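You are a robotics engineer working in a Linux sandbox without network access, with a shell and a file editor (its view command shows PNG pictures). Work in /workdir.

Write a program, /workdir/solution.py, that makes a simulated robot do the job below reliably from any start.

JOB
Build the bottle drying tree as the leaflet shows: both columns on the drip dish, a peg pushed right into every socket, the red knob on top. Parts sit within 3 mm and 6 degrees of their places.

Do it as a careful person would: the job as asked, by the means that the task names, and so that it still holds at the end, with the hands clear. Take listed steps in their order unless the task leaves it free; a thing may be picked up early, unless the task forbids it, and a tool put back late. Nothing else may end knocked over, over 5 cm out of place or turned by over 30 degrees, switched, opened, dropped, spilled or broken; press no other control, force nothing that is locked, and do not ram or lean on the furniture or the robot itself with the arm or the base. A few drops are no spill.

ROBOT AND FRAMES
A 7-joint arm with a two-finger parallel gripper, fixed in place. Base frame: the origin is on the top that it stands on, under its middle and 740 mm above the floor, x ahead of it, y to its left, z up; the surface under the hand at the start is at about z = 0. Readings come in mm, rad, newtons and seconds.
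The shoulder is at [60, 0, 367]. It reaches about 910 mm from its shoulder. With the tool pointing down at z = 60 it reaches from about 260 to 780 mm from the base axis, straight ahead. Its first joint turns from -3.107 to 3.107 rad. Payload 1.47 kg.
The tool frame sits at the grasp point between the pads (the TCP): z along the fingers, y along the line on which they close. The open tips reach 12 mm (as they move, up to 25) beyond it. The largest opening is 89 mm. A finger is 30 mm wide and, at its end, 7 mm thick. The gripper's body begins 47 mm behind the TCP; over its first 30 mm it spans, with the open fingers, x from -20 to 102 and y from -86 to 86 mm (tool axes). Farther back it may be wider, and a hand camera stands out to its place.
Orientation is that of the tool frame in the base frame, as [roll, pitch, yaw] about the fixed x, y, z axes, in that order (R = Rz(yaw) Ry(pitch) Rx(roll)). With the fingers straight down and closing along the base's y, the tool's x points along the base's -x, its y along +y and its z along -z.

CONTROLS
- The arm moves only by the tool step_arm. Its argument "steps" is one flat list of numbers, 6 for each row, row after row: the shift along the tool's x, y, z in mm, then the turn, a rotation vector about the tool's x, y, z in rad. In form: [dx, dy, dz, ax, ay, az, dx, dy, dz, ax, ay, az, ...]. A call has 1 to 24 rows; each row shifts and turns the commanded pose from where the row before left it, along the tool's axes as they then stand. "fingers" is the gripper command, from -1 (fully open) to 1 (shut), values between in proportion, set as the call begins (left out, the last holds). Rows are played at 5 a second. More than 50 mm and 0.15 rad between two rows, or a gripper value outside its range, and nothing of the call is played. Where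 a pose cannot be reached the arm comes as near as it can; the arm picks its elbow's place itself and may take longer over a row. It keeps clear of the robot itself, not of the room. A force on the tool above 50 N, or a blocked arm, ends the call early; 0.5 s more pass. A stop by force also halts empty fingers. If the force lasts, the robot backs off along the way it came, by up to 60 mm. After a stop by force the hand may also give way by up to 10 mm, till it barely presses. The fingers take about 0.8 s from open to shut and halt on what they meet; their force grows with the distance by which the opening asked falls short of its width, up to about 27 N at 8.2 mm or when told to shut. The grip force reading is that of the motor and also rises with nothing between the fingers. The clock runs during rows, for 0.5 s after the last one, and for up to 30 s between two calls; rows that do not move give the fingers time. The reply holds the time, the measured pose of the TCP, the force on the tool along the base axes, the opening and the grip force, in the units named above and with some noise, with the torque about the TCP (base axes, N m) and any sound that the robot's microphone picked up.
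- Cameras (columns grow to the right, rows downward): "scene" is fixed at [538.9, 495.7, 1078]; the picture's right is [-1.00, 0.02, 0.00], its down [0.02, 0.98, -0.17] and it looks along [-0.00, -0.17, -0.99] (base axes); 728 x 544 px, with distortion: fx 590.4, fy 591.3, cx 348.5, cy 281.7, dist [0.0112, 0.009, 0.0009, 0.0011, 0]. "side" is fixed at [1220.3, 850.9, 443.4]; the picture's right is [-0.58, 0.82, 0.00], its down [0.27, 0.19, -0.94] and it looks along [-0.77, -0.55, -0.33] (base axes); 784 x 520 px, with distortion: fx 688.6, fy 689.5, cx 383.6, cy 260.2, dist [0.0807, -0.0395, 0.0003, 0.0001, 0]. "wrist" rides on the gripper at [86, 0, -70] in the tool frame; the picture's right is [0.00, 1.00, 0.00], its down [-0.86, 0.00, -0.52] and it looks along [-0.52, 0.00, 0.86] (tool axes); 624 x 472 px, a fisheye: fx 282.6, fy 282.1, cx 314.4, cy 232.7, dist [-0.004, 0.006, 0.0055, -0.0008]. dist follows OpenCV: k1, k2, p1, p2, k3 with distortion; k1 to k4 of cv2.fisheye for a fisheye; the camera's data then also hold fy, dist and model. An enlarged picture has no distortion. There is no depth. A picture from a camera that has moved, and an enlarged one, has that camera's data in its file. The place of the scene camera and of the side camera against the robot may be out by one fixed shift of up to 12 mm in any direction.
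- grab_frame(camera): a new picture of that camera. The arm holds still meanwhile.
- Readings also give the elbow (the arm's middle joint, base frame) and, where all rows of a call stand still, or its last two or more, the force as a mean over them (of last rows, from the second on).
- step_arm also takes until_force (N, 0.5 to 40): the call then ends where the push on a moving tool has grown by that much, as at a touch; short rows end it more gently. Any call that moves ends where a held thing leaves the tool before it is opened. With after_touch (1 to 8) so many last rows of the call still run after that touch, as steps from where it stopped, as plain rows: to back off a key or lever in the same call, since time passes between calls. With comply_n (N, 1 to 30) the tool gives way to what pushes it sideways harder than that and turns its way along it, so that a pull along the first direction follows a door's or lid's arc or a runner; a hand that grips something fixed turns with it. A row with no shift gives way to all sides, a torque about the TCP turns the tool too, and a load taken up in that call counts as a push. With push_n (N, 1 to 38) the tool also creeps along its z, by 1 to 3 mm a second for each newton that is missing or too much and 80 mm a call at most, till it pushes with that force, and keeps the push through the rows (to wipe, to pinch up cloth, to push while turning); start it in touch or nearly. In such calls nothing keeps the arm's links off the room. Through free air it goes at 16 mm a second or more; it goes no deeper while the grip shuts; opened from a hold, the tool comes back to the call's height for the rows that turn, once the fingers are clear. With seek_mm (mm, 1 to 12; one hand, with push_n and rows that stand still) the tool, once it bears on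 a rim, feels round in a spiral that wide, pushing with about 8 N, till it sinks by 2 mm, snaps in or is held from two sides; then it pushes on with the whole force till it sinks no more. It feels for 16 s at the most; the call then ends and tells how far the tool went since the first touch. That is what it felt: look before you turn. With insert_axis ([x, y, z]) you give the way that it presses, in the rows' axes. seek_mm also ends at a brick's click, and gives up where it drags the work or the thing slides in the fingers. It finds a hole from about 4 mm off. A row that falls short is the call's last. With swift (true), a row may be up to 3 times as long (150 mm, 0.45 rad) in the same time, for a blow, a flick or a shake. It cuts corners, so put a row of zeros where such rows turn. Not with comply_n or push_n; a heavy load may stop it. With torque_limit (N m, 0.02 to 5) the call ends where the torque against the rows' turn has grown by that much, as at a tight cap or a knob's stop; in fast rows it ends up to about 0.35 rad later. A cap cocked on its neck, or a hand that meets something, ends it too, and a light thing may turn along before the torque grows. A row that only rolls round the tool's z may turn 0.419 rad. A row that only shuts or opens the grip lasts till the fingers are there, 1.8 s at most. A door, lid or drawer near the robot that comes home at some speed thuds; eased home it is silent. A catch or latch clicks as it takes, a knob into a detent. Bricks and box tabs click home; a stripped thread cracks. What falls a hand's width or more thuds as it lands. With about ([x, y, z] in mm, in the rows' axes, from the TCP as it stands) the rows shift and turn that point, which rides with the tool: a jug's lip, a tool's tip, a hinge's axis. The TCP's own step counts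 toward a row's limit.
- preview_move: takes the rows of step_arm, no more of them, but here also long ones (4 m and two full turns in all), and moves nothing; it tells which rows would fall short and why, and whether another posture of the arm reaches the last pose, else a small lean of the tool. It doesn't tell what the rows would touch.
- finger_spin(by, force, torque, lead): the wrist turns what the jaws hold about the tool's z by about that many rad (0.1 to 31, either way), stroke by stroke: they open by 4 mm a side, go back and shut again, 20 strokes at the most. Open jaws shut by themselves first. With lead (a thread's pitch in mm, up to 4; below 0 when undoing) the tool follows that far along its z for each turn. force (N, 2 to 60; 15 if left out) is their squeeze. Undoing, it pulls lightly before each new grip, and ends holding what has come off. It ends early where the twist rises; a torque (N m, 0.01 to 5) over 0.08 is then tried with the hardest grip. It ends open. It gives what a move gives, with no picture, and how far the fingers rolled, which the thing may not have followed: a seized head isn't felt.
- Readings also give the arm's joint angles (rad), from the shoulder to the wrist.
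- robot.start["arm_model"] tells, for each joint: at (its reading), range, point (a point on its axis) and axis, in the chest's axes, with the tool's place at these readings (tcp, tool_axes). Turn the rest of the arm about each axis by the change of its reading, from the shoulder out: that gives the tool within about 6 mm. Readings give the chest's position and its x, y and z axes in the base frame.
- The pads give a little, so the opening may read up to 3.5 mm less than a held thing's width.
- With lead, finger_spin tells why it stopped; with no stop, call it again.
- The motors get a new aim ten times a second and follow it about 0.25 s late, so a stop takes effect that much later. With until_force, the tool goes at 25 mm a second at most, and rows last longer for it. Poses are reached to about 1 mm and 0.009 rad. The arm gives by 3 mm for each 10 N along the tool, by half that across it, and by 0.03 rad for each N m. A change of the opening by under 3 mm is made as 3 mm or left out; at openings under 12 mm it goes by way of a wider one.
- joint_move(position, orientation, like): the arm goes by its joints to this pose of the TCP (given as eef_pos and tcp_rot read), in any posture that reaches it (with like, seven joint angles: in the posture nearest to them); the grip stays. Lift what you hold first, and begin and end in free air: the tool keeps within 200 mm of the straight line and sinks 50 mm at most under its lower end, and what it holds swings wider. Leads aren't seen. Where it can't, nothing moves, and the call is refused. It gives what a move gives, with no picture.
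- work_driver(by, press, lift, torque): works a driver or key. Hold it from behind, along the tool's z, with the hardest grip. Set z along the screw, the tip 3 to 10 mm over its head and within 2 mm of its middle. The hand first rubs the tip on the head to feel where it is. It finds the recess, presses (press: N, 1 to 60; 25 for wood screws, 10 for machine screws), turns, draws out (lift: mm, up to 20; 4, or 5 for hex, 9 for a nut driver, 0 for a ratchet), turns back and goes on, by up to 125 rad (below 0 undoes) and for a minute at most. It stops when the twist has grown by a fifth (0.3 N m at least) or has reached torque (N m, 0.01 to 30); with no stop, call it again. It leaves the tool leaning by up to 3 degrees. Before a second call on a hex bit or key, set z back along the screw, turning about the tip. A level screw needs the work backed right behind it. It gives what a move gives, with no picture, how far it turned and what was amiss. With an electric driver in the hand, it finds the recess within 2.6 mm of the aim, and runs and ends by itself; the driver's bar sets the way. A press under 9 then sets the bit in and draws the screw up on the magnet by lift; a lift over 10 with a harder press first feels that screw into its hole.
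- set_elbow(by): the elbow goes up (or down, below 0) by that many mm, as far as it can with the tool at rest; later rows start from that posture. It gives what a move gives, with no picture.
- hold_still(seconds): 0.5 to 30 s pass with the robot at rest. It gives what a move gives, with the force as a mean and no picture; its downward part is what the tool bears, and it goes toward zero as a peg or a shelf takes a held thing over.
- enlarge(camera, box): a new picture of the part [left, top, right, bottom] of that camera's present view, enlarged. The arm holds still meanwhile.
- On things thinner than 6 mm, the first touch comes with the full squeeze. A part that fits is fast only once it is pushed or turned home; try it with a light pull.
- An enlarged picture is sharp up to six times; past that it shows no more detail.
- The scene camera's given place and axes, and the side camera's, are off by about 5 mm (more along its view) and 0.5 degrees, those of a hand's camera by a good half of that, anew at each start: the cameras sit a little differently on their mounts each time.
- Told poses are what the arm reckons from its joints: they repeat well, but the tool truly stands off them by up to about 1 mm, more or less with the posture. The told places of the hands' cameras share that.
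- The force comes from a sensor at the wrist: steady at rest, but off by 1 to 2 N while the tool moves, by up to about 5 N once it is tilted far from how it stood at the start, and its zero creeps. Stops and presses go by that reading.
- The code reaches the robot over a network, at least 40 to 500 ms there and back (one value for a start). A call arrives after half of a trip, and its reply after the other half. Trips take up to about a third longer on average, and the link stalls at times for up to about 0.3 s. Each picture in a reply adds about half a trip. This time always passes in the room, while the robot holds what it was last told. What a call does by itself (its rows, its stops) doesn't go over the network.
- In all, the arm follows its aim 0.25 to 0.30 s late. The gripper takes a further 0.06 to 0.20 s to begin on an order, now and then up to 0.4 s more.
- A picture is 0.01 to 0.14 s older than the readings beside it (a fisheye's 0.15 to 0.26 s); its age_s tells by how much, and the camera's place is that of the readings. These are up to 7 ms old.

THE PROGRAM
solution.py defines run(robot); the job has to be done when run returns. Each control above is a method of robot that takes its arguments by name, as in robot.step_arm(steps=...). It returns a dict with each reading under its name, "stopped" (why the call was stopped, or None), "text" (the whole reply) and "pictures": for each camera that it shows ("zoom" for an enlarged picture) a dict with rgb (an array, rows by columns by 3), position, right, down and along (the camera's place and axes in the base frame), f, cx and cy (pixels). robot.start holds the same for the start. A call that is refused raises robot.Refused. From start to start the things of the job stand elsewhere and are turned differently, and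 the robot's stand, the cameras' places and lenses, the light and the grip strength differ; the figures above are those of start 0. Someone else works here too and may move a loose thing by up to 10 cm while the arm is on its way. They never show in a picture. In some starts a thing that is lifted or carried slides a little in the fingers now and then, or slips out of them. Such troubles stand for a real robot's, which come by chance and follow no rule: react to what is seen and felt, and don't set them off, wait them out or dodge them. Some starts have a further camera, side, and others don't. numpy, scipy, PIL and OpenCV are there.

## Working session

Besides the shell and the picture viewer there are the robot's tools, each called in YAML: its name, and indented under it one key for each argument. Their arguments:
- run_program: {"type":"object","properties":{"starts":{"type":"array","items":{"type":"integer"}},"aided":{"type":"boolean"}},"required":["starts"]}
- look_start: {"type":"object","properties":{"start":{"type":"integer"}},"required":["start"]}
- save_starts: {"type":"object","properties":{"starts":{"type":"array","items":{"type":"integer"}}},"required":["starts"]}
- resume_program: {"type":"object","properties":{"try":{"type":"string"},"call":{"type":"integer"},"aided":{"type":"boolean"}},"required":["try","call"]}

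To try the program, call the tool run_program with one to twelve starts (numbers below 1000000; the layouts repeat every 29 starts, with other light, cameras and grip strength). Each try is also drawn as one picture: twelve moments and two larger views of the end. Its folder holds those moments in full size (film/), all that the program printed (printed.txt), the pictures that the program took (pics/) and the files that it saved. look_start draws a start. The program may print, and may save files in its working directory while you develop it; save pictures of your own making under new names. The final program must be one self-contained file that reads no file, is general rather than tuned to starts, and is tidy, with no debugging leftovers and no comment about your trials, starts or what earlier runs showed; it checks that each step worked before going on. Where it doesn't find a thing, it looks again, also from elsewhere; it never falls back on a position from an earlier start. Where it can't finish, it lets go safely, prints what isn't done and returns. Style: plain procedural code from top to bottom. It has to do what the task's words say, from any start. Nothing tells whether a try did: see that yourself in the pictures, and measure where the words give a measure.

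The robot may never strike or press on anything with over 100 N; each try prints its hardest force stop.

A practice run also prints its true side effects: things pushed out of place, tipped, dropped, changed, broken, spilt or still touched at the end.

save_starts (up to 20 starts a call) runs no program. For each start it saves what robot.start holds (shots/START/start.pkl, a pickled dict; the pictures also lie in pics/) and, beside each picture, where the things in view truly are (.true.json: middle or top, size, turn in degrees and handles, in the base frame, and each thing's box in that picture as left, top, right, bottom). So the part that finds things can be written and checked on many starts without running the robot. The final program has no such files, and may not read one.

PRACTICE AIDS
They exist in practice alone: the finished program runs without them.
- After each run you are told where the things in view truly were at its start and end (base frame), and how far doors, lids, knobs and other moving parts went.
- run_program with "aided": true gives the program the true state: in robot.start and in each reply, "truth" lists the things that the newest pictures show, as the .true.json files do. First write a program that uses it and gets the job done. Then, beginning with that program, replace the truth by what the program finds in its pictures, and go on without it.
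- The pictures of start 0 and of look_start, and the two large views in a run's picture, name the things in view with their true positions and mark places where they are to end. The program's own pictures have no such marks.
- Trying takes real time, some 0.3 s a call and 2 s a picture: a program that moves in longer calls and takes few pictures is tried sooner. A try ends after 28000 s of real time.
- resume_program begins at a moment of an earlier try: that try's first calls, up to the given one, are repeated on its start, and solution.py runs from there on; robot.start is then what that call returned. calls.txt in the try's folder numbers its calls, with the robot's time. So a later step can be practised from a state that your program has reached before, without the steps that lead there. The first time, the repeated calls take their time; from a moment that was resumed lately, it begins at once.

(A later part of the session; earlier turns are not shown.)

run_program:
  starts: [2,9,11,13,14,16,17,21,22,24,28,18]

```text
start 2: the program ran to its end; ended at 382 s after 263 calls; force stops 0; side effects: none; picture: runs/017_start2/film.png
truly, at the start (base frame, mm): drip dish middle [472.0, 227.0, 45.0], turned -179.0 degrees; green column middle [766.0, 385.0, 58.0], turned -170.0 degrees; white peg middle [635.0, 309.0, 62.0], turned -179.0 degrees; white peg middle [636.0, 263.0, 62.0], turned -179.0 degrees; white peg middle [637.0, 217.0, 62.0], turned -179.0 degrees; white peg middle [637.0, 171.0, 62.0], turned -179.0 degrees; green column middle [194.0, 379.0, 58.0], turned 105.0 degrees; white peg middle [305.0, 304.0, 62.0], turned -179.0 degrees; white peg middle [306.0, 258.0, 62.0], turned -179.0 degrees; white peg middle [307.0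, 212.0, 62.0], turned -179.0 degrees; white peg middle [307.0, 166.0, 62.0], turned -179.0 degrees; red top knob middle [237.0, 188.0, 43.0], turned -179.0 degrees; tree board middle [472.0, 172.0, 17.0], turned -179.0 degrees
truly, at the end (base frame, mm): drip dish middle [472.0, 227.0, 45.0], turned -179.0 degrees; green column middle [472.0, 227.0, 200.0], turned 136.0 degrees; white peg middle [432.0, 186.0, 210.0], turned -93.0 degrees; white peg middle [431.0, 267.0, 211.0], turned -134.0 degrees; white peg middle [512.0, 268.0, 210.0], turned 127.0 degrees; white peg middle [513.0, 187.0, 211.0], turned -170.0 degrees; green column middle [472.0, 227.0, 110.0], turned 91.0 degrees; white peg middle [473.0, 170.0, 121.0], turned 82.0 degrees; white peg middle [414.0, 226.0, 120.0], turned 99.0 degrees; white peg middle [471.0, 284.0, 121.0], turned -174.0 degrees; white peg middle [529.0, 228.0, 120.0], turned 99.0 degrees; red top knob middle [472.0, 227.0, 263.0], turned -179.0 degrees; tree board middle [472.0, 172.0, 17.0], turned -179.0 degrees
truly, parts that move: cheese mill lid turns from 0 (shut) to 100 (open) degrees: -0 at the start, -0 to -0 on the way, -0 at the end
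[263] end; cpu 19

start 9: the program ran to its end; ended at 421 s after 285 calls; force stops 0; side effects: none; picture: runs/017_start9/film.png
truly, at the start (base frame, mm): drip dish middle [530.0, 310.0, 45.0], turned -180.0 degrees; green column middle [813.0, 397.0, 70.0], turned -163.0 degrees; white peg middle [695.0, 390.0, 62.0], turned -180.0 degrees; white peg middle [695.0, 344.0, 62.0], turned -180.0 degrees; white peg middle [695.0, 298.0, 62.0], turned -180.0 degrees; white peg middle [695.0, 252.0, 62.0], turned -180.0 degrees; green column middle [310.0, 506.0, 40.0], turned -173.0 degrees; white peg middle [365.0, 390.0, 62.0], turned -180.0 degrees; white peg middle [365.0, 344.0, 62.0], turned -180.0 degrees; white peg middle [365.0, 298.0, 62.0], turned -180.0 degrees; white peg middle [365.0, 252.0, 62.0], turned -180.0 degrees; red top knob middle [271.0, 267.0, 43.0], turned 117.0 degrees; leaflet middle [503.0, -47.0, 133.0], turned 180.0 degrees; spinner crank middle [558.0, -345.0, 282.0], turned to -0.0 degrees (shut 0.0, open 360.0); spinner lid middle [510.0, -347.0, 243.0], turned to -0.0 degrees (shut 0.0, open 95.0); salad spinner middle [510.0, -337.0, 174.0], turned 0.0 degrees
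truly, at the end (base frame, mm): drip dish middle [530.0, 310.0, 45.0], turned -180.0 degrees; green column middle [530.0, 310.0, 200.0], turned 135.0 degrees; white peg middle [490.0, 269.0, 210.0], turned 144.0 degrees; white peg middle [489.0, 351.0, 210.0], turned -143.0 degrees; white peg middle [571.0, 351.0, 210.0], turned 144.0 degrees; white peg middle [571.0, 270.0, 210.0], turned 121.0 degrees; green column middle [530.0, 310.0, 110.0], turned -180.0 degrees; white peg middle [588.0, 311.0, 120.0], turned 139.0 degrees; white peg middle [530.0, 253.0, 121.0], turned 88.0 degrees; white peg middle [472.0, 310.0, 120.0], turned -117.0 degrees; white peg middle [530.0, 368.0, 120.0], turned 132.0 degrees; red top knob middle [530.0, 311.0, 263.0], turned 91.0 degrees
truly, parts that move: spinner crank turns from 0 (shut) to 360 (open) degrees: -0 at the start, -0 to -0 on the way, -0 at the end; spinner lid turns from 0 (shut) to 95 (open) degrees: -0 at the start, -0 to -0 on the way, -0 at the end
[285] end; cpu 17

start 11: the program ran to its end; ended at 485 s after 254 calls; force stops 0; side effects: none; picture: runs/017_start11/film.png
truly, at the start (base frame, mm): drip dish middle [470.0, 311.0, 45.0], turned -178.0 degrees; green column middle [781.0, 416.0, 70.0], turned 86.0 degrees; white peg middle [632.0, 397.0, 62.0], turned -178.0 degrees; white peg middle [634.0, 351.0, 62.0], turned -178.0 degrees; white peg middle [635.0, 305.0, 62.0], turned -178.0 degrees; white peg middle [637.0, 259.0, 62.0], turned -178.0 degrees; green column middle [192.0, 399.0, 70.0], turned -169.0 degrees; white peg middle [302.0, 385.0, 62.0], turned -178.0 degrees; white peg middle [304.0, 339.0, 62.0], turned -178.0 degrees; white peg middle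 [306.0, 293.0, 62.0], turned -178.0 degrees; white peg middle [307.0, 247.0, 62.0], turned -178.0 degrees; red top knob middle [240.0, 209.0, 43.0], turned 94.0 degrees; tree board middle [472.0, 256.0, 17.0], turned -178.0 degrees
truly, at the end (base frame, mm): drip dish middle [470.0, 311.0, 45.0], turned -178.0 degrees; green column middle [470.0, 311.0, 200.0], turned 137.0 degrees; white peg middle [513.0, 272.0, 210.0], turned 152.0 degrees; white peg middle [431.0, 269.0, 210.0], turned -51.0 degrees; white peg middle [428.0, 351.0, 210.0], turned -124.0 degrees; white peg middle [509.0, 354.0, 210.0], turned 146.0 degrees; green column middle [470.0, 311.0, 110.0], turned -178.0 degrees; white peg middle [472.0, 254.0, 121.0], turned 86.0 degrees; white peg middle [413.0, 309.0, 121.0], turned -124.0 degrees; white peg middle [468.0, 368.0, 121.0], turned 145.0 degrees; white peg middle [528.0, 313.0, 120.0], turned 83.0 degrees; red top knob middle [471.0, 312.0, 263.0], turned 92.0 degrees
truly, parts that move: cheese mill presser slides from 0 (shut) to 38 (open) mm: -0 at the start, -0 to -0 on the way, -0 at the end
[254] end; cpu 19

start 13: the program ran to its end; ended at 408 s after 259 calls; force stops 0; side effects: none; picture: runs/017_start13/film.png
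truly, at the start (base frame, mm): drip dish middle [471.0, 232.0, 45.0], turned -4.0 degrees; green column middle [203.0, 176.0, 70.0], turned -14.0 degrees; white peg middle [301.0, 163.0, 62.0], turned -4.0 degrees; white peg middle [304.0, 209.0, 62.0], turned -4.0 degrees; white peg middle [307.0, 255.0, 62.0], turned -4.0 degrees; white peg middle [311.0, 301.0, 62.0], turned -4.0 degrees; green column middle [748.0, 132.0, 70.0], turned -28.0 degrees; white peg middle [631.0, 141.0, 62.0], turned -4.0 degrees; white peg middle [634.0, 187.0, 62.0], turned -4.0 degrees; white peg middle [637.0, 233.0, 62.0], turned -4.0 degrees; white peg middle [640.0, 278.0, 62.0], turned -4.0 degrees; red top knob middle [706.0, 277.0, 43.0], turned -109.0 degrees; tree board middle [475.0, 287.0, 17.0], turned -4.0 degrees; leaflet middle [514.0, 603.0, 133.0], turned 3.0 degrees
truly, at the end (base frame, mm): drip dish middle [471.0, 232.0, 45.0], turned -4.0 degrees; green column middle [471.0, 232.0, 110.0], turned -3.0 degrees; white peg middle [475.0, 289.0, 120.0], turned 23.0 degrees; white peg middle [414.0, 235.0, 120.0], turned 60.0 degrees; white peg middle [468.0, 174.0, 120.0], turned -79.0 degrees; white peg middle [529.0, 228.0, 120.0], turned -67.0 degrees; green column middle [471.0, 232.0, 200.0], turned -49.0 degrees; white peg middle [514.0, 270.0, 211.0], turned -12.0 degrees; white peg middle [433.0, 275.0, 210.0], turned 50.0 degrees; white peg middle [428.0, 194.0, 210.0], turned 83.0 degrees; white peg middle [509.0, 189.0, 211.0], turned -54.0 degrees; red top knob middle [471.0, 232.0, 263.0], turned 176.0 degrees
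[259] end; cpu 18

start 14: the program ran to its end; ended at 413 s after 257 calls; force stops 0; side effects: none; picture: runs/017_start14/film.png
truly, at the start (base frame, mm): drip dish middle [587.0, 127.0, 45.0], turned 179.0 degrees; green column middle [870.0, 213.0, 70.0], turned 137.0 degrees; white peg middle [754.0, 202.0, 62.0], turned 179.0 degrees; white peg middle [752.0, 156.0, 62.0], turned 179.0 degrees; white peg middle [751.0, 110.0, 62.0], turned 179.0 degrees; white peg middle [750.0, 64.0, 62.0], turned 179.0 degrees; green column middle [318.0, 233.0, 70.0], turned 96.0 degrees; white peg middle [424.0, 211.0, 62.0], turned 179.0 degrees; white peg middle [423.0, 165.0, 62.0], turned 179.0 degrees; white peg middle [421.0, 119.0, 62.0], turned 179.0 degrees; white peg middle [420.0, 73.0, 62.0], turned 179.0 degrees; red top knob middle [357.0, 16.0, 43.0], turned -108.0 degrees; tree board middle [585.0, 72.0, 17.0], turned 179.0 degrees
truly, at the end (base frame, mm): drip dish middle [587.0, 127.0, 45.0], turned 179.0 degrees; green column middle [587.0, 127.0, 200.0], turned -135.0 degrees; white peg middle [628.0, 168.0, 210.0], turned -120.0 degrees; white peg middle [628.0, 86.0, 211.0], turned -163.0 degrees; white peg middle [546.0, 86.0, 210.0], turned 126.0 degrees; white peg middle [546.0, 167.0, 211.0], turned -133.0 degrees; green column middle [587.0, 127.0, 110.0], turned 89.0 degrees; white peg middle [586.0, 69.0, 120.0], turned 74.0 degrees; white peg middle [529.0, 128.0, 120.0], turned 116.0 degrees; white peg middle [588.0, 185.0, 120.0], turned -172.0 degrees; white peg middle [644.0, 126.0, 120.0], turned 98.0 degrees; red top knob middle [587.0, 127.0, 263.0], turned -90.0 degrees; leaflet middle [517.0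, -231.0, 133.0], turned -179.0 degrees
[257] end; cpu 18

start 16: the program ran to its end; ended at 456 s after 263 calls; force stops 0; side effects: none; picture: runs/017_start16/film.png
truly, at the start (base frame, mm): drip dish middle [479.0, 261.0, 45.0], turned -180.0 degrees; green column middle [740.0, 374.0, 70.0], turned -153.0 degrees; white peg middle [644.0, 341.0, 62.0], turned -180.0 degrees; white peg middle [644.0, 295.0, 62.0], turned -180.0 degrees; white peg middle [645.0, 249.0, 62.0], turned -180.0 degrees; white peg middle [645.0, 203.0, 62.0], turned -180.0 degrees; green column middle [158.0, 501.0, 29.0], turned -157.0 degrees; white peg middle [314.0, 340.0, 62.0], turned -180.0 degrees; white peg middle [314.0, 294.0, 62.0], turned -180.0 degrees; white peg middle [315.0, 248.0, 62.0], turned -180.0 degrees; white peg middle [315.0, 202.0, 62.0], turned -180.0 degrees; red top knob middle [220.0, 172.0, 43.0], turned 26.0 degrees; tree board middle [480.0, 206.0, 17.0], turned -180.0 degrees
truly, at the end (base frame, mm): drip dish middle [479.0, 261.0, 45.0], turned -180.0 degrees; green column middle [479.0, 261.0, 200.0], turned -134.0 degrees; white peg middle [520.0, 221.0, 211.0], turned 134.0 degrees; white peg middle [439.0, 220.0, 211.0], turned -79.0 degrees; white peg middle [438.0, 301.0, 210.0], turned -126.0 degrees; white peg middle [520.0, 302.0, 210.0], turned 163.0 degrees; green column middle [479.0, 261.0, 110.0], turned -89.0 degrees; white peg middle [479.0, 318.0, 121.0], turned -178.0 degrees; white peg middle [537.0, 261.0, 120.0], turned 99.0 degrees; white peg middle [480.0, 203.0, 120.0], turned 76.0 degrees; white peg middle [422.0, 260.0, 120.0], turned -116.0 degrees; red top knob middle [480.0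, 261.0, 263.0], turned 1.0 degrees
[263] end; cpu 18

start 17: the program ran to its end; ended at 187 s after 122 calls; force stops 0; side effects: bt column0 is still touched; picture: runs/017_start17/film.png
truly, at the start (base frame, mm): drip dish middle [509.0, 262.0, 45.0], turned 180.0 degrees; green column middle [847.0, 356.0, 70.0], turned 136.0 degrees; white peg middle [674.0, 341.0, 62.0], turned 180.0 degrees; white peg middle [674.0, 295.0, 62.0], turned 180.0 degrees; white peg middle [674.0, 249.0, 62.0], turned 180.0 degrees; white peg middle [674.0, 203.0, 62.0], turned 180.0 degrees; green column middle [241.0, 358.0, 70.0], turned -69.0 degrees; white peg middle [344.0, 343.0, 62.0], turned 180.0 degrees; white peg middle [344.0, 297.0, 62.0], turned 180.0 degrees; white peg middle [344.0, 251.0, 62.0], turned 180.0 degrees; white peg middle [344.0, 205.0, 62.0], turned 180.0 degrees; red top knob middle [268.0, 184.0, 43.0], turned 71.0 degrees; tree board middle [509.0, 207.0, 17.0], turned 180.0 degrees
truly, at the end (base frame, mm): drip dish middle [509.0, 262.0, 45.0], turned 180.0 degrees; green column middle [509.0, 261.0, 241.0], turned -135.0 degrees; white peg middle [674.0, 341.0, 62.0], turned 180.0 degrees; white peg middle [674.0, 295.0, 62.0], turned 180.0 degrees; white peg middle [674.0, 249.0, 62.0], turned 180.0 degrees; white peg middle [674.0, 203.0, 62.0], turned 180.0 degrees; green column middle [509.0, 262.0, 110.0], turned -90.0 degrees; white peg middle [509.0, 204.0, 120.0], turned 75.0 degrees; white peg middle [451.0, 262.0, 120.0], turned -63.0 degrees; white peg middle [509.0, 319.0, 121.0], turned 146.0 degrees; white peg middle [566.0, 263.0, 121.0], turned 86.0 degrees; red top knob middle [268.0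, 184.0, 43.0], turned 71.0 degrees; tree board middle [509.0, 207.0, 17.0], turned 180.0 degrees; leaflet middle [580.0, -106.0, 133.0], turned -180.0 degrees
[122] TROUBLE there is no clear way for the arm
there is no clear way for the arm
[122] TROUBLE there is no clear way for the arm
there is no clear way for the arm
[122] TROUBLE there is no clear way for the arm
there is no clear way for the arm
[122] TROUBLE there is no clear way for the arm
there is no clear way for the arm
[122] TROUBLE there is no clear way for the arm
there is no clear way for the arm
[122] TROUBLE there is no clear way for the arm
there is no clear way for the arm
[122] TROUBLE there is no clear way for the arm
there is no clear way for the arm
[122] TROUBLE there is no clear way for the arm
there is no clear way for the arm
[122] end; cpu 18

start 21: the program ran to its end; ended at 17 s after 6 calls; force stops 0; side effects: none; picture: runs/017_start21/film.png
truly, at the start (base frame, mm): drip dish middle [425.0, 320.0, 45.0], turned -180.0 degrees; green column middle [687.0, 475.0, 58.0], turned -159.0 degrees; white peg middle [589.0, 400.0, 62.0], turned -180.0 degrees; white peg middle [590.0, 354.0, 62.0], turned -180.0 degrees; white peg middle [590.0, 308.0, 62.0], turned -180.0 degrees; white peg middle [590.0, 262.0, 62.0], turned -180.0 degrees; green column middle [171.0, 392.0, 70.0], turned 35.0 degrees; white peg middle [259.0, 400.0, 62.0], turned -180.0 degrees; white peg middle [260.0, 354.0, 62.0], turned -180.0 degrees; white peg middle [260.0, 308.0, 62.0], turned -180.0 degrees; white peg middle [260.0, 262.0, 62.0], turned -180.0 degrees; red top knob middle [169.0, 207.0, 43.0], turned -106.0 degrees; leaflet middle [510.0, -40.0, 133.0], turned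 177.0 degrees; spinner crank middle [458.0, -345.0, 282.0], turned to -0.0 degrees (shut 0.0, open 360.0); spinner lid middle [410.0, -347.0, 243.0], turned to -0.0 degrees (shut 0.0, open 95.0); salad spinner middle [410.0, -337.0, 174.0], turned 0.0 degrees
truly, at the end (base frame, mm): drip dish middle [425.0, 320.0, 45.0], turned -180.0 degrees; green column middle [687.0, 475.0, 58.0], turned -159.0 degrees; white peg middle [589.0, 400.0, 62.0], turned -180.0 degrees; white peg middle [590.0, 354.0, 62.0], turned -180.0 degrees; white peg middle [590.0, 308.0, 62.0], turned -180.0 degrees; white peg middle [590.0, 262.0, 62.0], turned -180.0 degrees; green column middle [171.0, 392.0, 70.0], turned 35.0 degrees; white peg middle [259.0, 400.0, 62.0], turned -180.0 degrees; white peg middle [260.0, 354.0, 62.0], turned -180.0 degrees; white peg middle [260.0, 308.0, 62.0], turned -180.0 degrees; white peg middle [260.0, 262.0, 62.0], turned -180.0 degrees; red top knob middle [169.0, 207.0, 43.0], turned -106.0 degrees
truly, parts that move: spinner crank turns from 0 (shut) to 360 (open) degrees: -0 at the start, -0 to -0 on the way, -0 at the end; spinner lid turns from 0 (shut) to 95 (open) degrees: -0 at the start, -0 to -0 on the way, -0 at the end
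[1] TROUBLE there is no clear way for the arm
there is no clear way for the arm
[1] TROUBLE there is no clear way for the arm
there is no clear way for the arm
[1] TROUBLE there is no clear way for the arm
there is no clear way for the arm
[1] TROUBLE there is no clear way for the arm
there is no clear way for the arm
[1] TROUBLE there is no clear way for the arm
there is no clear way for the arm
[1] TROUBLE there is no clear way for the arm
there is no clear way for the arm
[1] TROUBLE there is no clear way for the arm
there is no clear way for the arm
[1] TROUBLE there is no clear way for the arm
there is no clear way for the arm
[4] STOP refused joint_move it found no way there; nothing moved
[6] end; cpu 2

start 22: the program ran to its end; ended at 196 s after 121 calls; force stops 0; side effects: bt column0 is still touched; picture: runs/017_start22/film.png
truly, at the start (base frame, mm): drip dish middle [431.0, 312.0, 45.0], turned 180.0 degrees; green column middle [725.0, 562.0, 29.0], turned -152.0 degrees; white peg middle [596.0, 392.0, 62.0], turned 180.0 degrees; white peg middle [596.0, 346.0, 62.0], turned 180.0 degrees; white peg middle [596.0, 300.0, 62.0], turned 180.0 degrees; white peg middle [596.0, 254.0, 62.0], turned 180.0 degrees; green column middle [182.0, 403.0, 70.0], turned -70.0 degrees; white peg middle [266.0, 393.0, 62.0], turned 180.0 degrees; white peg middle [266.0, 347.0, 62.0], turned 180.0 degrees; white peg middle [266.0, 301.0, 62.0], turned 180.0 degrees; white peg middle [266.0, 255.0, 62.0], turned 180.0 degrees; red top knob middle [182.0, 200.0, 43.0], turned -177.0 degrees; tree board middle [431.0, 257.0, 17.0], turned 180.0 degrees
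truly, at the end (base frame, mm): drip dish middle [431.0, 312.0, 45.0], turned 180.0 degrees; green column middle [332.0, 510.0, 72.0], turned 119.0 degrees; white peg middle [596.0, 392.0, 62.0], turned 180.0 degrees; white peg middle [596.0, 346.0, 62.0], turned 180.0 degrees; white peg middle [596.0, 300.0, 62.0], turned 180.0 degrees; white peg middle [596.0, 254.0, 62.0], turned 180.0 degrees; green column middle [431.0, 312.0, 110.0], turned -90.0 degrees; white peg middle [430.0, 255.0, 120.0], turned 75.0 degrees; white peg middle [373.0, 313.0, 121.0], turned -127.0 degrees; white peg middle [431.0, 370.0, 121.0], turned 150.0 degrees; white peg middle [488.0, 312.0, 120.0], turned 98.0 degrees; red top knob middle [182.0, 200.0, 43.0], turned -177.0 degrees; tree board middle [431.0, 257.0, 17.0], turned 180.0 degrees
[121] TROUBLE there is no clear way for the arm
there is no clear way for the arm
[121] TROUBLE the column cannot be put there with this grip
the column cannot be put there with this grip
[121] TROUBLE the column cannot be put there with this grip
the column cannot be put there with this grip
[121] TROUBLE the column cannot be put there with this grip
the column cannot be put there with this grip
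[121] TROUBLE the column cannot be put there with this grip
the column cannot be put there with this grip
[121] TROUBLE the column cannot be put there with this grip
the column cannot be put there with this grip
[121] TROUBLE the column cannot be put there with this grip
the column cannot be put there with this grip
[121] TROUBLE the column cannot be put there with this grip
the column cannot be put there with this grip
[121] end; cpu 14

start 24: the program ran to its end; ended at 423 s after 262 calls; force stops 0; side effects: none; picture: runs/017_start24/film.png
truly, at the start (base frame, mm): drip dish middle [479.0, 247.0, 45.0], turned 0.0 degrees; green column middle [219.0, 14.0, 29.0], turned -171.0 degrees; white peg middle [314.0, 168.0, 62.0], turned 0.0 degrees; white peg middle [314.0, 214.0, 62.0], turned 0.0 degrees; white peg middle [314.0, 260.0, 62.0], turned 0.0 degrees; white peg middle [314.0, 306.0, 62.0], turned 0.0 degrees; green column middle [745.0, 93.0, 58.0], turned 64.0 degrees; white peg middle [644.0, 166.0, 62.0], turned 0.0 degrees; white peg middle [644.0, 212.0, 62.0], turned 0.0 degrees; white peg middle [644.0, 258.0, 62.0], turned 0.0 degrees; white peg middle [644.0, 304.0, 62.0], turned 0.0 degrees; red top knob middle [743.0, 292.0, 43.0], turned -116.0 degrees; tree board middle [479.0, 302.0, 17.0], turned 0.0 degrees; leaflet middle [507.0, 595.0, 133.0], turned -3.0 degrees
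truly, at the end (base frame, mm): drip dish middle [479.0, 247.0, 45.0], turned 0.0 degrees; green column middle [479.0, 247.0, 110.0], turned 90.0 degrees; white peg middle [421.0, 247.0, 120.0], turned 64.0 degrees; white peg middle [480.0, 190.0, 120.0], turned -104.0 degrees; white peg middle [537.0, 248.0, 120.0], turned 63.0 degrees; white peg middle [479.0, 305.0, 120.0], turned 9.0 degrees; green column middle [479.0, 248.0, 200.0], turned 45.0 degrees; white peg middle [520.0, 289.0, 210.0], turned -36.0 degrees; white peg middle [438.0, 288.0, 210.0], turned 54.0 degrees; white peg middle [439.0, 207.0, 211.0], turned 99.0 degrees; white peg middle [520.0, 207.0, 210.0], turned -30.0 degrees; red top knob middle [479.0, 248.0, 263.0], turned -180.0 degrees
[204] TROUBLE the knob is not where it was
the knob is not where it was
[262] end; cpu 19

start 28: the program ran to its end; ended at 70 s after 43 calls; force stops 0; side effects: bt column1 is still touched; picture: runs/017_start28/film.png
truly, at the start (base frame, mm): drip dish middle [495.0, 314.0, 45.0], turned -178.0 degrees; green column middle [785.0, 431.0, 70.0], turned 9.0 degrees; white peg middle [657.0, 401.0, 62.0], turned -178.0 degrees; white peg middle [659.0, 355.0, 62.0], turned -178.0 degrees; white peg middle [660.0, 309.0, 62.0], turned -178.0 degrees; white peg middle [662.0, 263.0, 62.0], turned -178.0 degrees; green column middle [234.0, 532.0, 29.0], turned 18.0 degrees; white peg middle [327.0, 387.0, 62.0], turned -178.0 degrees; white peg middle [329.0, 341.0, 62.0], turned -178.0 degrees; white peg middle [331.0, 295.0, 62.0], turned -178.0 degrees; white peg middle [333.0, 250.0, 62.0], turned -178.0 degrees; red top knob middle [250.0, 248.0, 43.0], turned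 76.0 degrees; leaflet middle [452.0, -49.0, 133.0], turned 178.0 degrees; tree board middle [497.0, 259.0, 17.0], turned -178.0 degrees; spinner crank middle [508.0, -345.0, 282.0], turned to -0.0 degrees (shut 0.0, open 360.0); spinner lid middle [460.0, -347.0, 243.0], turned to -0.0 degrees (shut 0.0, open 95.0)
truly, at the end (base frame, mm): drip dish middle [495.0, 314.0, 45.0], turned -178.0 degrees; green column middle [785.0, 431.0, 70.0], turned 9.0 degrees; white peg middle [657.0, 401.0, 62.0], turned -178.0 degrees; white peg middle [659.0, 355.0, 62.0], turned -178.0 degrees; white peg middle [660.0, 309.0, 62.0], turned -178.0 degrees; white peg middle [662.0, 263.0, 62.0], turned -178.0 degrees; green column middle [495.0, 315.0, 151.0], turned -178.0 degrees; white peg middle [327.0, 387.0, 62.0], turned -178.0 degrees; white peg middle [329.0, 341.0, 62.0], turned -178.0 degrees; white peg middle [331.0, 295.0, 62.0], turned -178.0 degrees; white peg middle [333.0, 250.0, 62.0], turned -178.0 degrees; red top knob middle [250.0, 248.0, 43.0], turned 76.0 degrees; tree board middle [497.0, 259.0, 17.0], turned -178.0 degrees; leaflet middle [452.0, -49.0, 133.0], turned 178.0 degrees
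truly, parts that move: spinner crank turns from 0 (shut) to 360 (open) degrees: -0 at the start, -0 to -0 on the way, -0 at the end; spinner lid turns from 0 (shut) to 95 (open) degrees: -0 at the start, -0 to -0 on the way, -0 at the end; cheese mill presser slides from 0 (shut) to 38 (open) mm: -0 at the start, -0 to -0 on the way, -0 at the end
[29] TROUBLE the part is out of sight
the part is out of sight
[31] TROUBLE the part is out of sight
the part is out of sight
[33] TROUBLE the part is out of sight
the part is out of sight
[35] TROUBLE the part is out of sight
the part is out of sight
[37] TROUBLE the part is out of sight
the part is out of sight
[39] TROUBLE the part is out of sight
the part is out of sight
[41] TROUBLE the part is out of sight
the part is out of sight
[43] TROUBLE the part is out of sight
the part is out of sight
[43] end; cpu 7

start 18: the program ran to its end; ended at 376 s after 237 calls; force stops 1, the hardest at 52 N; side effects: bt knob is still touched; picture: runs/017_start18/film.png
truly, at the start (base frame, mm): drip dish middle [552.0, 229.0, 45.0], turned 179.0 degrees; green column middle [836.0, 330.0, 70.0], turned -80.0 degrees; white peg middle [718.0, 306.0, 62.0], turned 179.0 degrees; white peg middle [718.0, 260.0, 62.0], turned 179.0 degrees; white peg middle [717.0, 214.0, 62.0], turned 179.0 degrees; white peg middle [716.0, 168.0, 62.0], turned 179.0 degrees; green column middle [292.0, 375.0, 58.0], turned -48.0 degrees; white peg middle [388.0, 312.0, 62.0], turned 179.0 degrees; white peg middle [388.0, 266.0, 62.0], turned 179.0 degrees; white peg middle [387.0, 220.0, 62.0], turned 179.0 degrees; white peg middle [386.0, 174.0, 62.0], turned 179.0 degrees; red top knob middle [301.0, 188.0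, 43.0], turned 146.0 degrees
truly, at the end (base frame, mm): drip dish middle [552.0, 229.0, 45.0], turned 179.0 degrees; green column middle [552.0, 229.0, 200.0], turned -44.0 degrees; white peg middle [593.0, 189.0, 211.0], turned 95.0 degrees; white peg middle [512.0, 187.0, 210.0], turned -17.0 degrees; white peg middle [510.0, 269.0, 210.0], turned -142.0 degrees; white peg middle [591.0, 271.0, 211.0], turned 145.0 degrees; green column middle [552.0, 229.0, 110.0], turned -91.0 degrees; white peg middle [551.0, 172.0, 121.0], turned 91.0 degrees; white peg middle [494.0, 230.0, 121.0], turned 150.0 degrees; white peg middle [552.0, 287.0, 121.0], turned 135.0 degrees; white peg middle [609.0, 228.0, 121.0], turned 81.0 degrees; red top knob middle [553.0, 229.0, 286.0], turned 130.0 degrees; tree board middle [551.0, 174.0, 17.0], turned 179.0 degrees; leaflet middle [471.0, -136.0, 133.0], turned -176.0 degrees
[115] TROUBLE the column is not where it was
the column is not where it was
[224] TROUBLE the arm did not get where it was sent
the arm did not get where it was sent
[226] TROUBLE the knob is not to be seen in the hand
the knob is not to be seen in the hand
[228] TROUBLE the knob is not to be seen in the hand
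the knob is not to be seen in the hand
[230] TROUBLE the knob is not to be seen in the hand
the knob is not to be seen in the hand
[232] TROUBLE the knob is not to be seen in the hand
the knob is not to be seen in the hand
[234] TROUBLE the knob is not to be seen in the hand
the knob is not to be seen in the hand
[235] STOP step_arm stopped in row 3: the force on the tool passed its limit at 52 N (the readings are from after the stop); the commanded pose is now the measured one
[237] TROUBLE the knob is not to be seen in the hand
the knob is not to be seen in the hand
[237] end; cpu 20
```

```bash
cd /workdir && wc -l src/*.py && cat src/10_head.py src/20_arm.py
```

```text
  196 src/10_head.py
  105 src/20_arm.py
  382 src/30_vision.py
  187 src/40_plan.py
  169 src/50_move.py
  408 src/60_task.py
 1447 total
"""Builds the bottle drying tree: a column, four pegs, the second column, four pegs, the knob.

The scene camera finds the parts and the wrist camera measures them, by fitting their edges. Each grip is
chosen so that the arm reaches both the part and its place with room for the hand.
Lengths are in mm and angles in rad; a pose is a 4 x 4 matrix in the base frame.
"""
import math

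import cv2
import numpy as np
from scipy.ndimage import gaussian_filter1d, maximum_filter1d
from scipy.spatial.transform import Rotation

X, Y, Z = np.eye(3)
DEG = math.pi / 180
S = {}  # the robot, its newest readings and all that is known about the things


class Trouble(Exception):
    """A step did not work."""


# ---------------------------------------------------------------- poses

def shift(x, y=None, z=None):
    T = np.eye(4)
    T[:3, 3] = x if y is None else (x, y, z)
    return T


def turn(vector):
    T = np.eye(4)
    T[:3, :3] = Rotation.from_rotvec(vector).as_matrix()
    return T


def turn_about(point, vector):
    return shift(point) @ turn(vector) @ shift(-point)


def apply(T, points):
    return np.asarray(points, float) @ np.swapaxes(T[..., :3, :3], -1, -2) + (
        T[:3, 3] if T.ndim == 2 else T[..., None, :3, 3])


def inverse(T):
    return np.linalg.inv(T)


def norm(v):
    return np.linalg.norm(v, axis=-1)


def rotation_between(A, B):
    return Rotation.from_matrix(A[:3, :3].T @ B[:3, :3]).as_rotvec()


def tool_pose(position, heading, lean=0.0):
    """The tool pointing down, then leaning towards the heading, with its camera on the upper side."""
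    return shift(position) @ turn(Z * heading) @ turn(-Y * lean) @ np.diag([1.0, -1, -1, 1])


# ---------------------------------------------------------------- shapes

def solid(profile, sides, T=np.eye(4), marks=(), spacing=2.0):
    """A convex body turned from a profile of (radius, height), with points along its edges.

    Each edge point holds its place, its direction and the normals of the two faces that meet there.
    Marks are further circles on the upper face."""
    a = (np.arange(sides) + 0.5) * 2 * math.pi / sides
    b = a + math.pi / sides
    wide = math.sqrt(2) if sides == 4 else 1.002
    rings = [np.c_[wide * r * np.cos(a), wide * r * np.sin(a), np.full(sides, z)] for r, z in [*profile, *marks]]
    rings, circles = rings[:len(profile)], rings[len(profile):]
    faces = [np.tile(-Z, (sides, 1))]
    for (r0, z0), (r1, z1) in zip(profile, profile[1:]):
        f = np.c_[(z1 - z0) * np.cos(b), (z1 - z0) * np.sin(b), np.full(sides, r0 - r1)]
        faces.append(f / norm(f)[:, None])
    faces.append(np.tile(Z, (sides, 1)))
    lines = [(v, np.roll(v, -1, 0), faces[i], faces[i + 1]) for i, v in enumerate(rings)]
    lines += [(v, w, f, np.roll(f, 1, 0)) for v, w, f in zip(rings, rings[1:], faces[1:])]
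    lines += [(v, np.roll(v, -1, 0), faces[-1], faces[-1] / 2) for v in circles]
    edges = []
    for v, w, left, right in lines:
        length = norm(w[0] - v[0])
        count = max(1, int(length / spacing))
        edges += [np.stack([v + (i + 0.5) / count * (w - v), (w - v) / length, left, right], 1) for i in range(count)]
    edges = np.concatenate(edges) @ T[:3, :3].T
    edges[:, 0] += T[:3, 3]
    normals = np.vstack([-Z, Z, *faces[1:-1]]) @ T[:3, :3].T
    corners = apply(T, np.vstack(rings))
    return dict(edges=edges, normals=normals, limits=(normals @ corners.T).max(1), corners=corners)


def slab(low, high):
    """A box that only hides things from a camera."""
    return dict(normals=np.vstack([np.eye(3), -np.eye(3)]), limits=np.r_[high, -np.array(low)])


def box(low, high):
    """An obstacle: its pose, its half sizes, and None for a box or the mean radius of a rod or ring."""
    return shift(np.add(low, high) / 2), np.subtract(high, low) / 2, None


def rod(radius, z0, z1, T=np.eye(4), inner=None):
    inner = -radius if inner is None else inner
    return T @ shift(0, 0, (z0 + z1) / 2), np.array([radius - inner, z1 - z0]) / 2, (radius + inner) / 2


def placed(obstacles, T):
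    return [(T @ pose, half, radius) for pose, half, radius in obstacles]


def room(points, obstacles):
    """The distance from each point to the nearest obstacle, negative inside."""
    least = np.full(points.shape[:-1], 500.0)
    for pose, half, radius in obstacles:
        p = (points - pose[:3, 3]) @ pose[:3, :3]
        if radius is not None:
            p = np.stack([np.hypot(p[..., 0], p[..., 1]) - radius, p[..., 2]], -1)
        d = np.abs(p) - half
        least = np.minimum(least, norm(np.maximum(d, 0)) + np.minimum(d.max(-1), 0))
    return least


# ---------------------------------------------------------------- the kit

BOARD_TOP, HUB_TOP, RIM_TOP, RIM_RADIUS = 12.0, 52.0, 39.3, 107.3
COLUMN_HEIGHT, SPIGOT_HEIGHT, SOCKET_DEPTH, PEG_LENGTH = 90.0, 26.0, 23.8, 100.0
YAW_PLAY = 2.2 * DEG  # how far a part turns either way on a spigot
SPIGOT = [(8, 0), (8, 21), (5, SPIGOT_HEIGHT)]
COLUMN_TOP = shift(0, 0, COLUMN_HEIGHT) @ turn(Z * 45 * DEG)
SOCKETS = [turn(Z * k * 90 * DEG) @ shift(40.2, 0, 48.8) @ turn(Y * 38.2 * DEG) for k in range(4)]
RACK_HOLES = [shift(x, y, BOARD_TOP) for x in (-165, 165) for y in (80.5, 34.5, -11.5, -57.5)]
RACKS = [((x - 13, -80, 0), (x + 13, 103, 34)) for x in (-165, 165)]

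# The leaflet's steps: the kind of part, the earlier step that carries it (None: the dish) and its place on that.
PEG_SEATS = [T @ shift(0, 0, -SOCKET_DEPTH) for T in SOCKETS]
STEPS = [('column', None, shift(0, 0, HUB_TOP)), *[('peg', 0, T) for T in PEG_SEATS],
         ('column', 0, COLUMN_TOP), *[('peg', 5, T) for T in PEG_SEATS], ('knob', 5, COLUMN_TOP)]

# The board's frame lies on the table under the dish, with y pointing away from the leaflet.
DISH = dict(
    colour='green', middle=Z * 50, radius=125,
    solids=[solid(SPIGOT, 4, shift(0, 0, HUB_TOP), spacing=1.0),
            solid([(110.5, RIM_TOP - 0.3), (110.5, RIM_TOP)], 120, marks=[(104.1, RIM_TOP)], spacing=9)])
BOARD_BODY = [box((-345, -225, -5), (345, 115, BOARD_TOP)), rod(110, 0, 18), rod(111, 0, 40, inner=100),
              rod(27, 0, HUB_TOP), rod(11, HUB_TOP, HUB_TOP + SPIGOT_HEIGHT), *[box(*rack) for rack in RACKS]]
LEAFLET_SIDE = [box((-360, -900, 0), (360, -330, 290))] + placed(
    [box((-360, -150, 0), (360, 0, 310))], shift(0, -245, 0) @ turn(X * 20 * DEG))
ROBOT_BODY = [box((-150, -240, 0), (138, 240, 102)), rod(68, 0, 420, shift(60, 0, 0))]
TABLE = [box((-2000, -2000, -200), (2000, 2000, 0))]

# For each kind of part: its looks, its bulk, the turns that leave it as it is, how it may lie (tilt, roll),
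# and how it may be held (a frame on it, its width there, fingertips beyond that frame, headings and leans
# of the tool in degrees, reluctance).
PARTS = dict(
    column=dict(
        colour='green', middle=Z * 55, radius=72, entry=SPIGOT_HEIGHT,
        solids=[solid([(18, 0), (18, COLUMN_HEIGHT)], 48), solid(SPIGOT, 4, COLUMN_TOP)] + [
            solid([(9.73, -26), (9.73, 0)], 32, T, marks=[(6.1, -1.5)]) for T in SOCKETS],
        body=[rod(18, 0, COLUMN_HEIGHT)] + placed([box((-8, -8, 0), (8, 8, SPIGOT_HEIGHT))], COLUMN_TOP) + [
            rod(9.8, -30, 0, T) for T in SOCKETS],
        balls=np.array([[0, 0, z, 20] for z in (12, 34, 56, 78)] + [[0, 0, 107, 11]] + [
            [*apply(T, Z * z), 11] for T in SOCKETS for z in (-6, -20)]),
        turns=[turn(Z * k * 90 * DEG) for k in range(4)],
        rests=[(0, 0), (67 * DEG, 45 * DEG), (113 * DEG, 45 * DEG)],
        holds=[(shift(Z * 104.7), 16, 13, [45], [0], 0.0),
               (shift(Z * 111.5), 16, 13, [45], range(-90, 91, 10), 0.6),
               (shift(Z * 76), 36, 13, range(0, 90, 15), range(-130, 131, 10), 0.3),
               (shift(Z * 72), 36, 7, [45], range(-130, 131, 5), 0.6),
               (shift(Z * 82), 36, 7, range(0, 90, 10), range(40, 91, 10), 1.0),
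               (shift(Z * 7), 36, 10, range(0, 90, 15), range(-170, 181, 10), 2.0),
               (SOCKETS[0] @ shift(Z * -5), 19.5, 7, range(0, 360, 15), range(0, 91, 15), 4.0)]),
    peg=dict(
        colour=None, middle=Z * 50, radius=62, entry=SOCKET_DEPTH,
        solids=[solid([(4, 0), (6, 2), (6, 98), (4, PEG_LENGTH)], 32, spacing=2.5)],
        body=[rod(6, 0, PEG_LENGTH)],
        balls=np.array([[0, 0, z, 7] for z in range(5, 100, 10)], float),
        turns=[turn(Z * k * 15 * DEG) for k in range(24)],
        rests=[(0, 0), (90 * DEG, 0)],
        holds=[(shift(Z * 82), 12, 13, [0], (-15, 0, 15, 27, 38), 0.0),
               (shift(Z * 82), 12, 13, [0], (50, 62, 75), 0.8),
               *[(shift(Z * 80), 12, beyond, [0], (lean, -lean), 1.5) for lean, beyond in ((62, -2.5), (75, 0.5), (90, 4))]]),
    knob=dict(
        colour='red', middle=Z * 28, radius=45, entry=SPIGOT_HEIGHT,
        solids=[solid([(17.9, 0), (17.9, 31.8), (6.8, 39.4)], 48),
                solid([(6.8, 39.4), (15.9, 45.8), (15.9, 55.4), (14.4, 58.2), (12.4, 59.6), (7, 61.9)], 40)],
        body=[rod(18, 0, 32), rod(16, 32, 62)],
        balls=np.array([[0, 0, 10, 20], [0, 0, 26, 20], [0, 0, 48, 17]], float),
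        turns=[turn(Z * k * 15 * DEG) for k in range(24)],
        rests=[(0, 0), (90 * DEG, 0)],
        holds=[(shift(Z * 24), 36, 13, [0], range(-120, 121, 10), 0.0),
               (shift(Z * 20), 36, 6, [0], range(-120, 121, 10), 0.5)]))


# ---------------------------------------------------------------- the arm's geometry

SHOULDER = np.array([60.0, 0, 367])
LINKS = np.array([SHOULDER, [0, 0, 0], [0, 0, 293], [52.5, 0, 0], [-77.5, 0, 342.5], [0, 0, 0], [-76, 0, 97]])
FLANGE_TO_TCP = 149.8
JOINT_LOW = np.array([-2.9, -1.9, -1, 0.3, -2.5, -1.5, -2.85])
JOINT_HIGH = np.array([2.9, 1.95, 1, 3.08, 2.5, 2.9, 2.85])


def forward(q):
    """Tool poses and the places of the seven joints, for rows of joint angles."""
    R, p, joints = np.eye(3), np.zeros((len(q), 3)), []
    for i, link in enumerate(LINKS):
        p = p + R @ link
        joints.append(p)
        R = R @ Rotation.from_rotvec(q[:, i, None] * (Y if i % 2 else Z)).as_matrix()
    T = np.tile(np.eye(4), (len(q), 1, 1))
    T[:, :3, :3], T[:, :3, 3] = R * [-1, -1, 1], p + FLANGE_TO_TCP * R[..., 2]
    return T, np.stack(joints, 1)


def posture_for_roll(T, roll):
    """Joint angles with the elbow up for given angles of the last joint, and how far they miss the pose."""
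    z = T[..., :3, 2]
    out = np.cos(roll)[..., None] * T[..., :3, 0] - np.sin(roll)[..., None] * T[..., :3, 1]
    wrist = T[..., :3, 3] - (97 + FLANGE_TO_TCP) * z - 76 * out - SHOULDER
    upper, lower = math.hypot(52.5, 293), math.hypot(77.5, 342.5)
    span, radius = norm(wrist), norm(wrist[..., :2])
    q1, slope = np.arctan2(wrist[..., 1], wrist[..., 0]), np.arctan2(radius, wrist[..., 2])
    at_shoulder = np.arccos(np.clip((upper ** 2 + span ** 2 - lower ** 2) / (2 * upper * span), -1, 1))
    at_wrist = np.arccos(np.clip((lower ** 2 + span ** 2 - upper ** 2) / (2 * lower * span), -1, 1))
    q2 = slope - at_shoulder - math.atan2(52.5, 293)
    bend = slope + at_wrist + math.atan2(77.5, 342.5)
    forearm = np.stack([np.sin(bend) * np.cos(q1), np.sin(bend) * np.sin(q1), np.cos(bend)], -1)
    side = np.stack([-np.sin(q1), np.cos(q1), 0 * q1], -1)
    hinge = np.cross(out, z)
    q5 = np.arctan2(-(hinge * np.cross(side, forearm)).sum(-1), (hinge * side).sum(-1))
    q6 = np.arctan2((z * np.cross(hinge, forearm)).sum(-1), (z * forearm).sum(-1))
    q = np.stack([q1, q2, 0 * q1, bend - q2, q5, q6, roll + 0 * q1], -1)
    return q, (forearm * hinge).sum(-1), span, radius


def postures(T, near=None):
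    """The best joint angles for each of the poses T, and their awkwardness (infinite if out of reach)."""
    rolls = np.linspace(JOINT_LOW[6], JOINT_HIGH[6], 58)
    step = rolls[1] - rolls[0]
    miss = posture_for_roll(T[:, None], rolls[None])[1]
    i, j = np.nonzero(miss[:, :-1] * miss[:, 1:] <= 0)
    change = miss[i, j] - miss[i, j + 1] + 1e-12
    q, _, span, radius = posture_for_roll(T[i], rolls[j] + step * miss[i, j] / change)
    cost = (0.12 * q[:, 4] ** 2 + 0.02 * q[:, 6] ** 2 + 2 * np.maximum(np.abs(q[:, 6]) - 2.3, 0) ** 2
            + (np.maximum(span - 610, 0) / 35) ** 2 + (np.maximum(200 - span, 0) / 60) ** 2
            + (np.maximum(180 - radius, 0) / 70) ** 2 + 8 * np.maximum(0.3 - np.abs(change) / step, 0) ** 2)
    cost[(q < JOINT_LOW - 1e-6).any(1) | (q > JOINT_HIGH + 1e-6).any(1) | (span > 647) | (radius < 100)] = np.inf
    rank = cost if near is None else cost + 10 * norm(q - np.broadcast_to(near, (len(T), 7))[i])
    order = np.argsort(-rank)
    best, best_cost = np.zeros((len(T), 7)), np.full(len(T), np.inf)
    best[i[order]], best_cost[i[order]] = q[order], cost[order]
    return best, best_cost


def tip_reach(opening):
    return float(np.interp(opening, [0, 16, 36, 60, 89], [24.5, 25.4, 24.6, 21.2, 12.4]))


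def hand_balls(opening):
    """The hand as balls (x, y, z, radius) in the tool frame."""
    y, tip = opening / 2, tip_reach(opening)
    half = [[x, y + 3.5, tip - z, 3.5] for x in (-12, 0, 12) for z in (3.3, 13, 25, 38)]
    half += [[0, y + 8, tip - 18, 7.5], [0, y + 8, tip - 32, 7.5], [0, y + 14, tip - 46, 14], [0, y + 30, tip - 60, 10],
             [0, y + 36, tip - 72, 10], [15, 43, -51, 8], [-15, 43, -51, 8], [0, 28, -67, 24], [0, 22, -100, 32],
             [0, 12, -135, 40], [0, 50, -152, 14]]
    middle = [[0, 0, -67, 24], [15, 0, -51, 8], [-15, 0, -51, 8], [-45, 0, -98, 19], [-45, 0, -118, 19],
              [90, 0, -74, 21], [62, 0, -98, 9]] + [[0, 0, z, 42] for z in (-170, -205, -240, -265)]
    return np.vstack([half, np.array(half) * [1, -1, 1, 1], middle])


def hand_slabs(opening):
    """The parts of the hand that its camera sees."""
    y, tip = opening / 2, tip_reach(opening)
    slabs = [slab((-24, -52, -140), (26, 52, -41))]
    for x, y0, y1, z0, z1 in ((16.5, y + 0.3, y + 8, tip - 50, tip + 1), (11, y + 5, y + 16, tip - 50, tip - 9),
                              (17, y + 1, y + 28, tip - 75, tip - 34), (9, y + 10, y + 48, tip - 85, tip - 46)):
        slabs += [slab((-x, y0, z0), (x, y1, z1)), slab((-x, -y1, z0), (x, -y0, z1))]
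    return slabs


def arm_balls(q, opening):
    """Centres and radii of balls that cover the hand, the wrist and the forearm, for rows of joint angles."""
    T, joints = forward(q)
    hand = hand_balls(opening)
    forearm = [joints[:, 4] + share * (joints[:, 3] - joints[:, 4]) for share in (0, 0.2, 0.4)]
    return np.concatenate([apply(T, hand[:, :3]), np.stack(forearm, 1)], 1), np.r_[hand[:, 3], 68, 62, 58]


def hidden_by_arm(q, eye, points):
    """Which points the arm hides, or nearly hides, from a fixed camera."""
    centres, radii = arm_balls(q[None], 89)
    joints = forward(q[None])[1][0]
    links = np.vstack([np.linspace(joints[1], joints[3], 6), np.linspace(joints[3], joints[4], 7)])
    centres, radii = np.vstack([centres[0], links]) - eye, np.r_[radii, np.full(len(links), 85)]
    rays = (points - eye) / norm(points - eye)[:, None]
    return (norm(np.cross(rays[:, None], centres)) < radii + 10).any(1)
```

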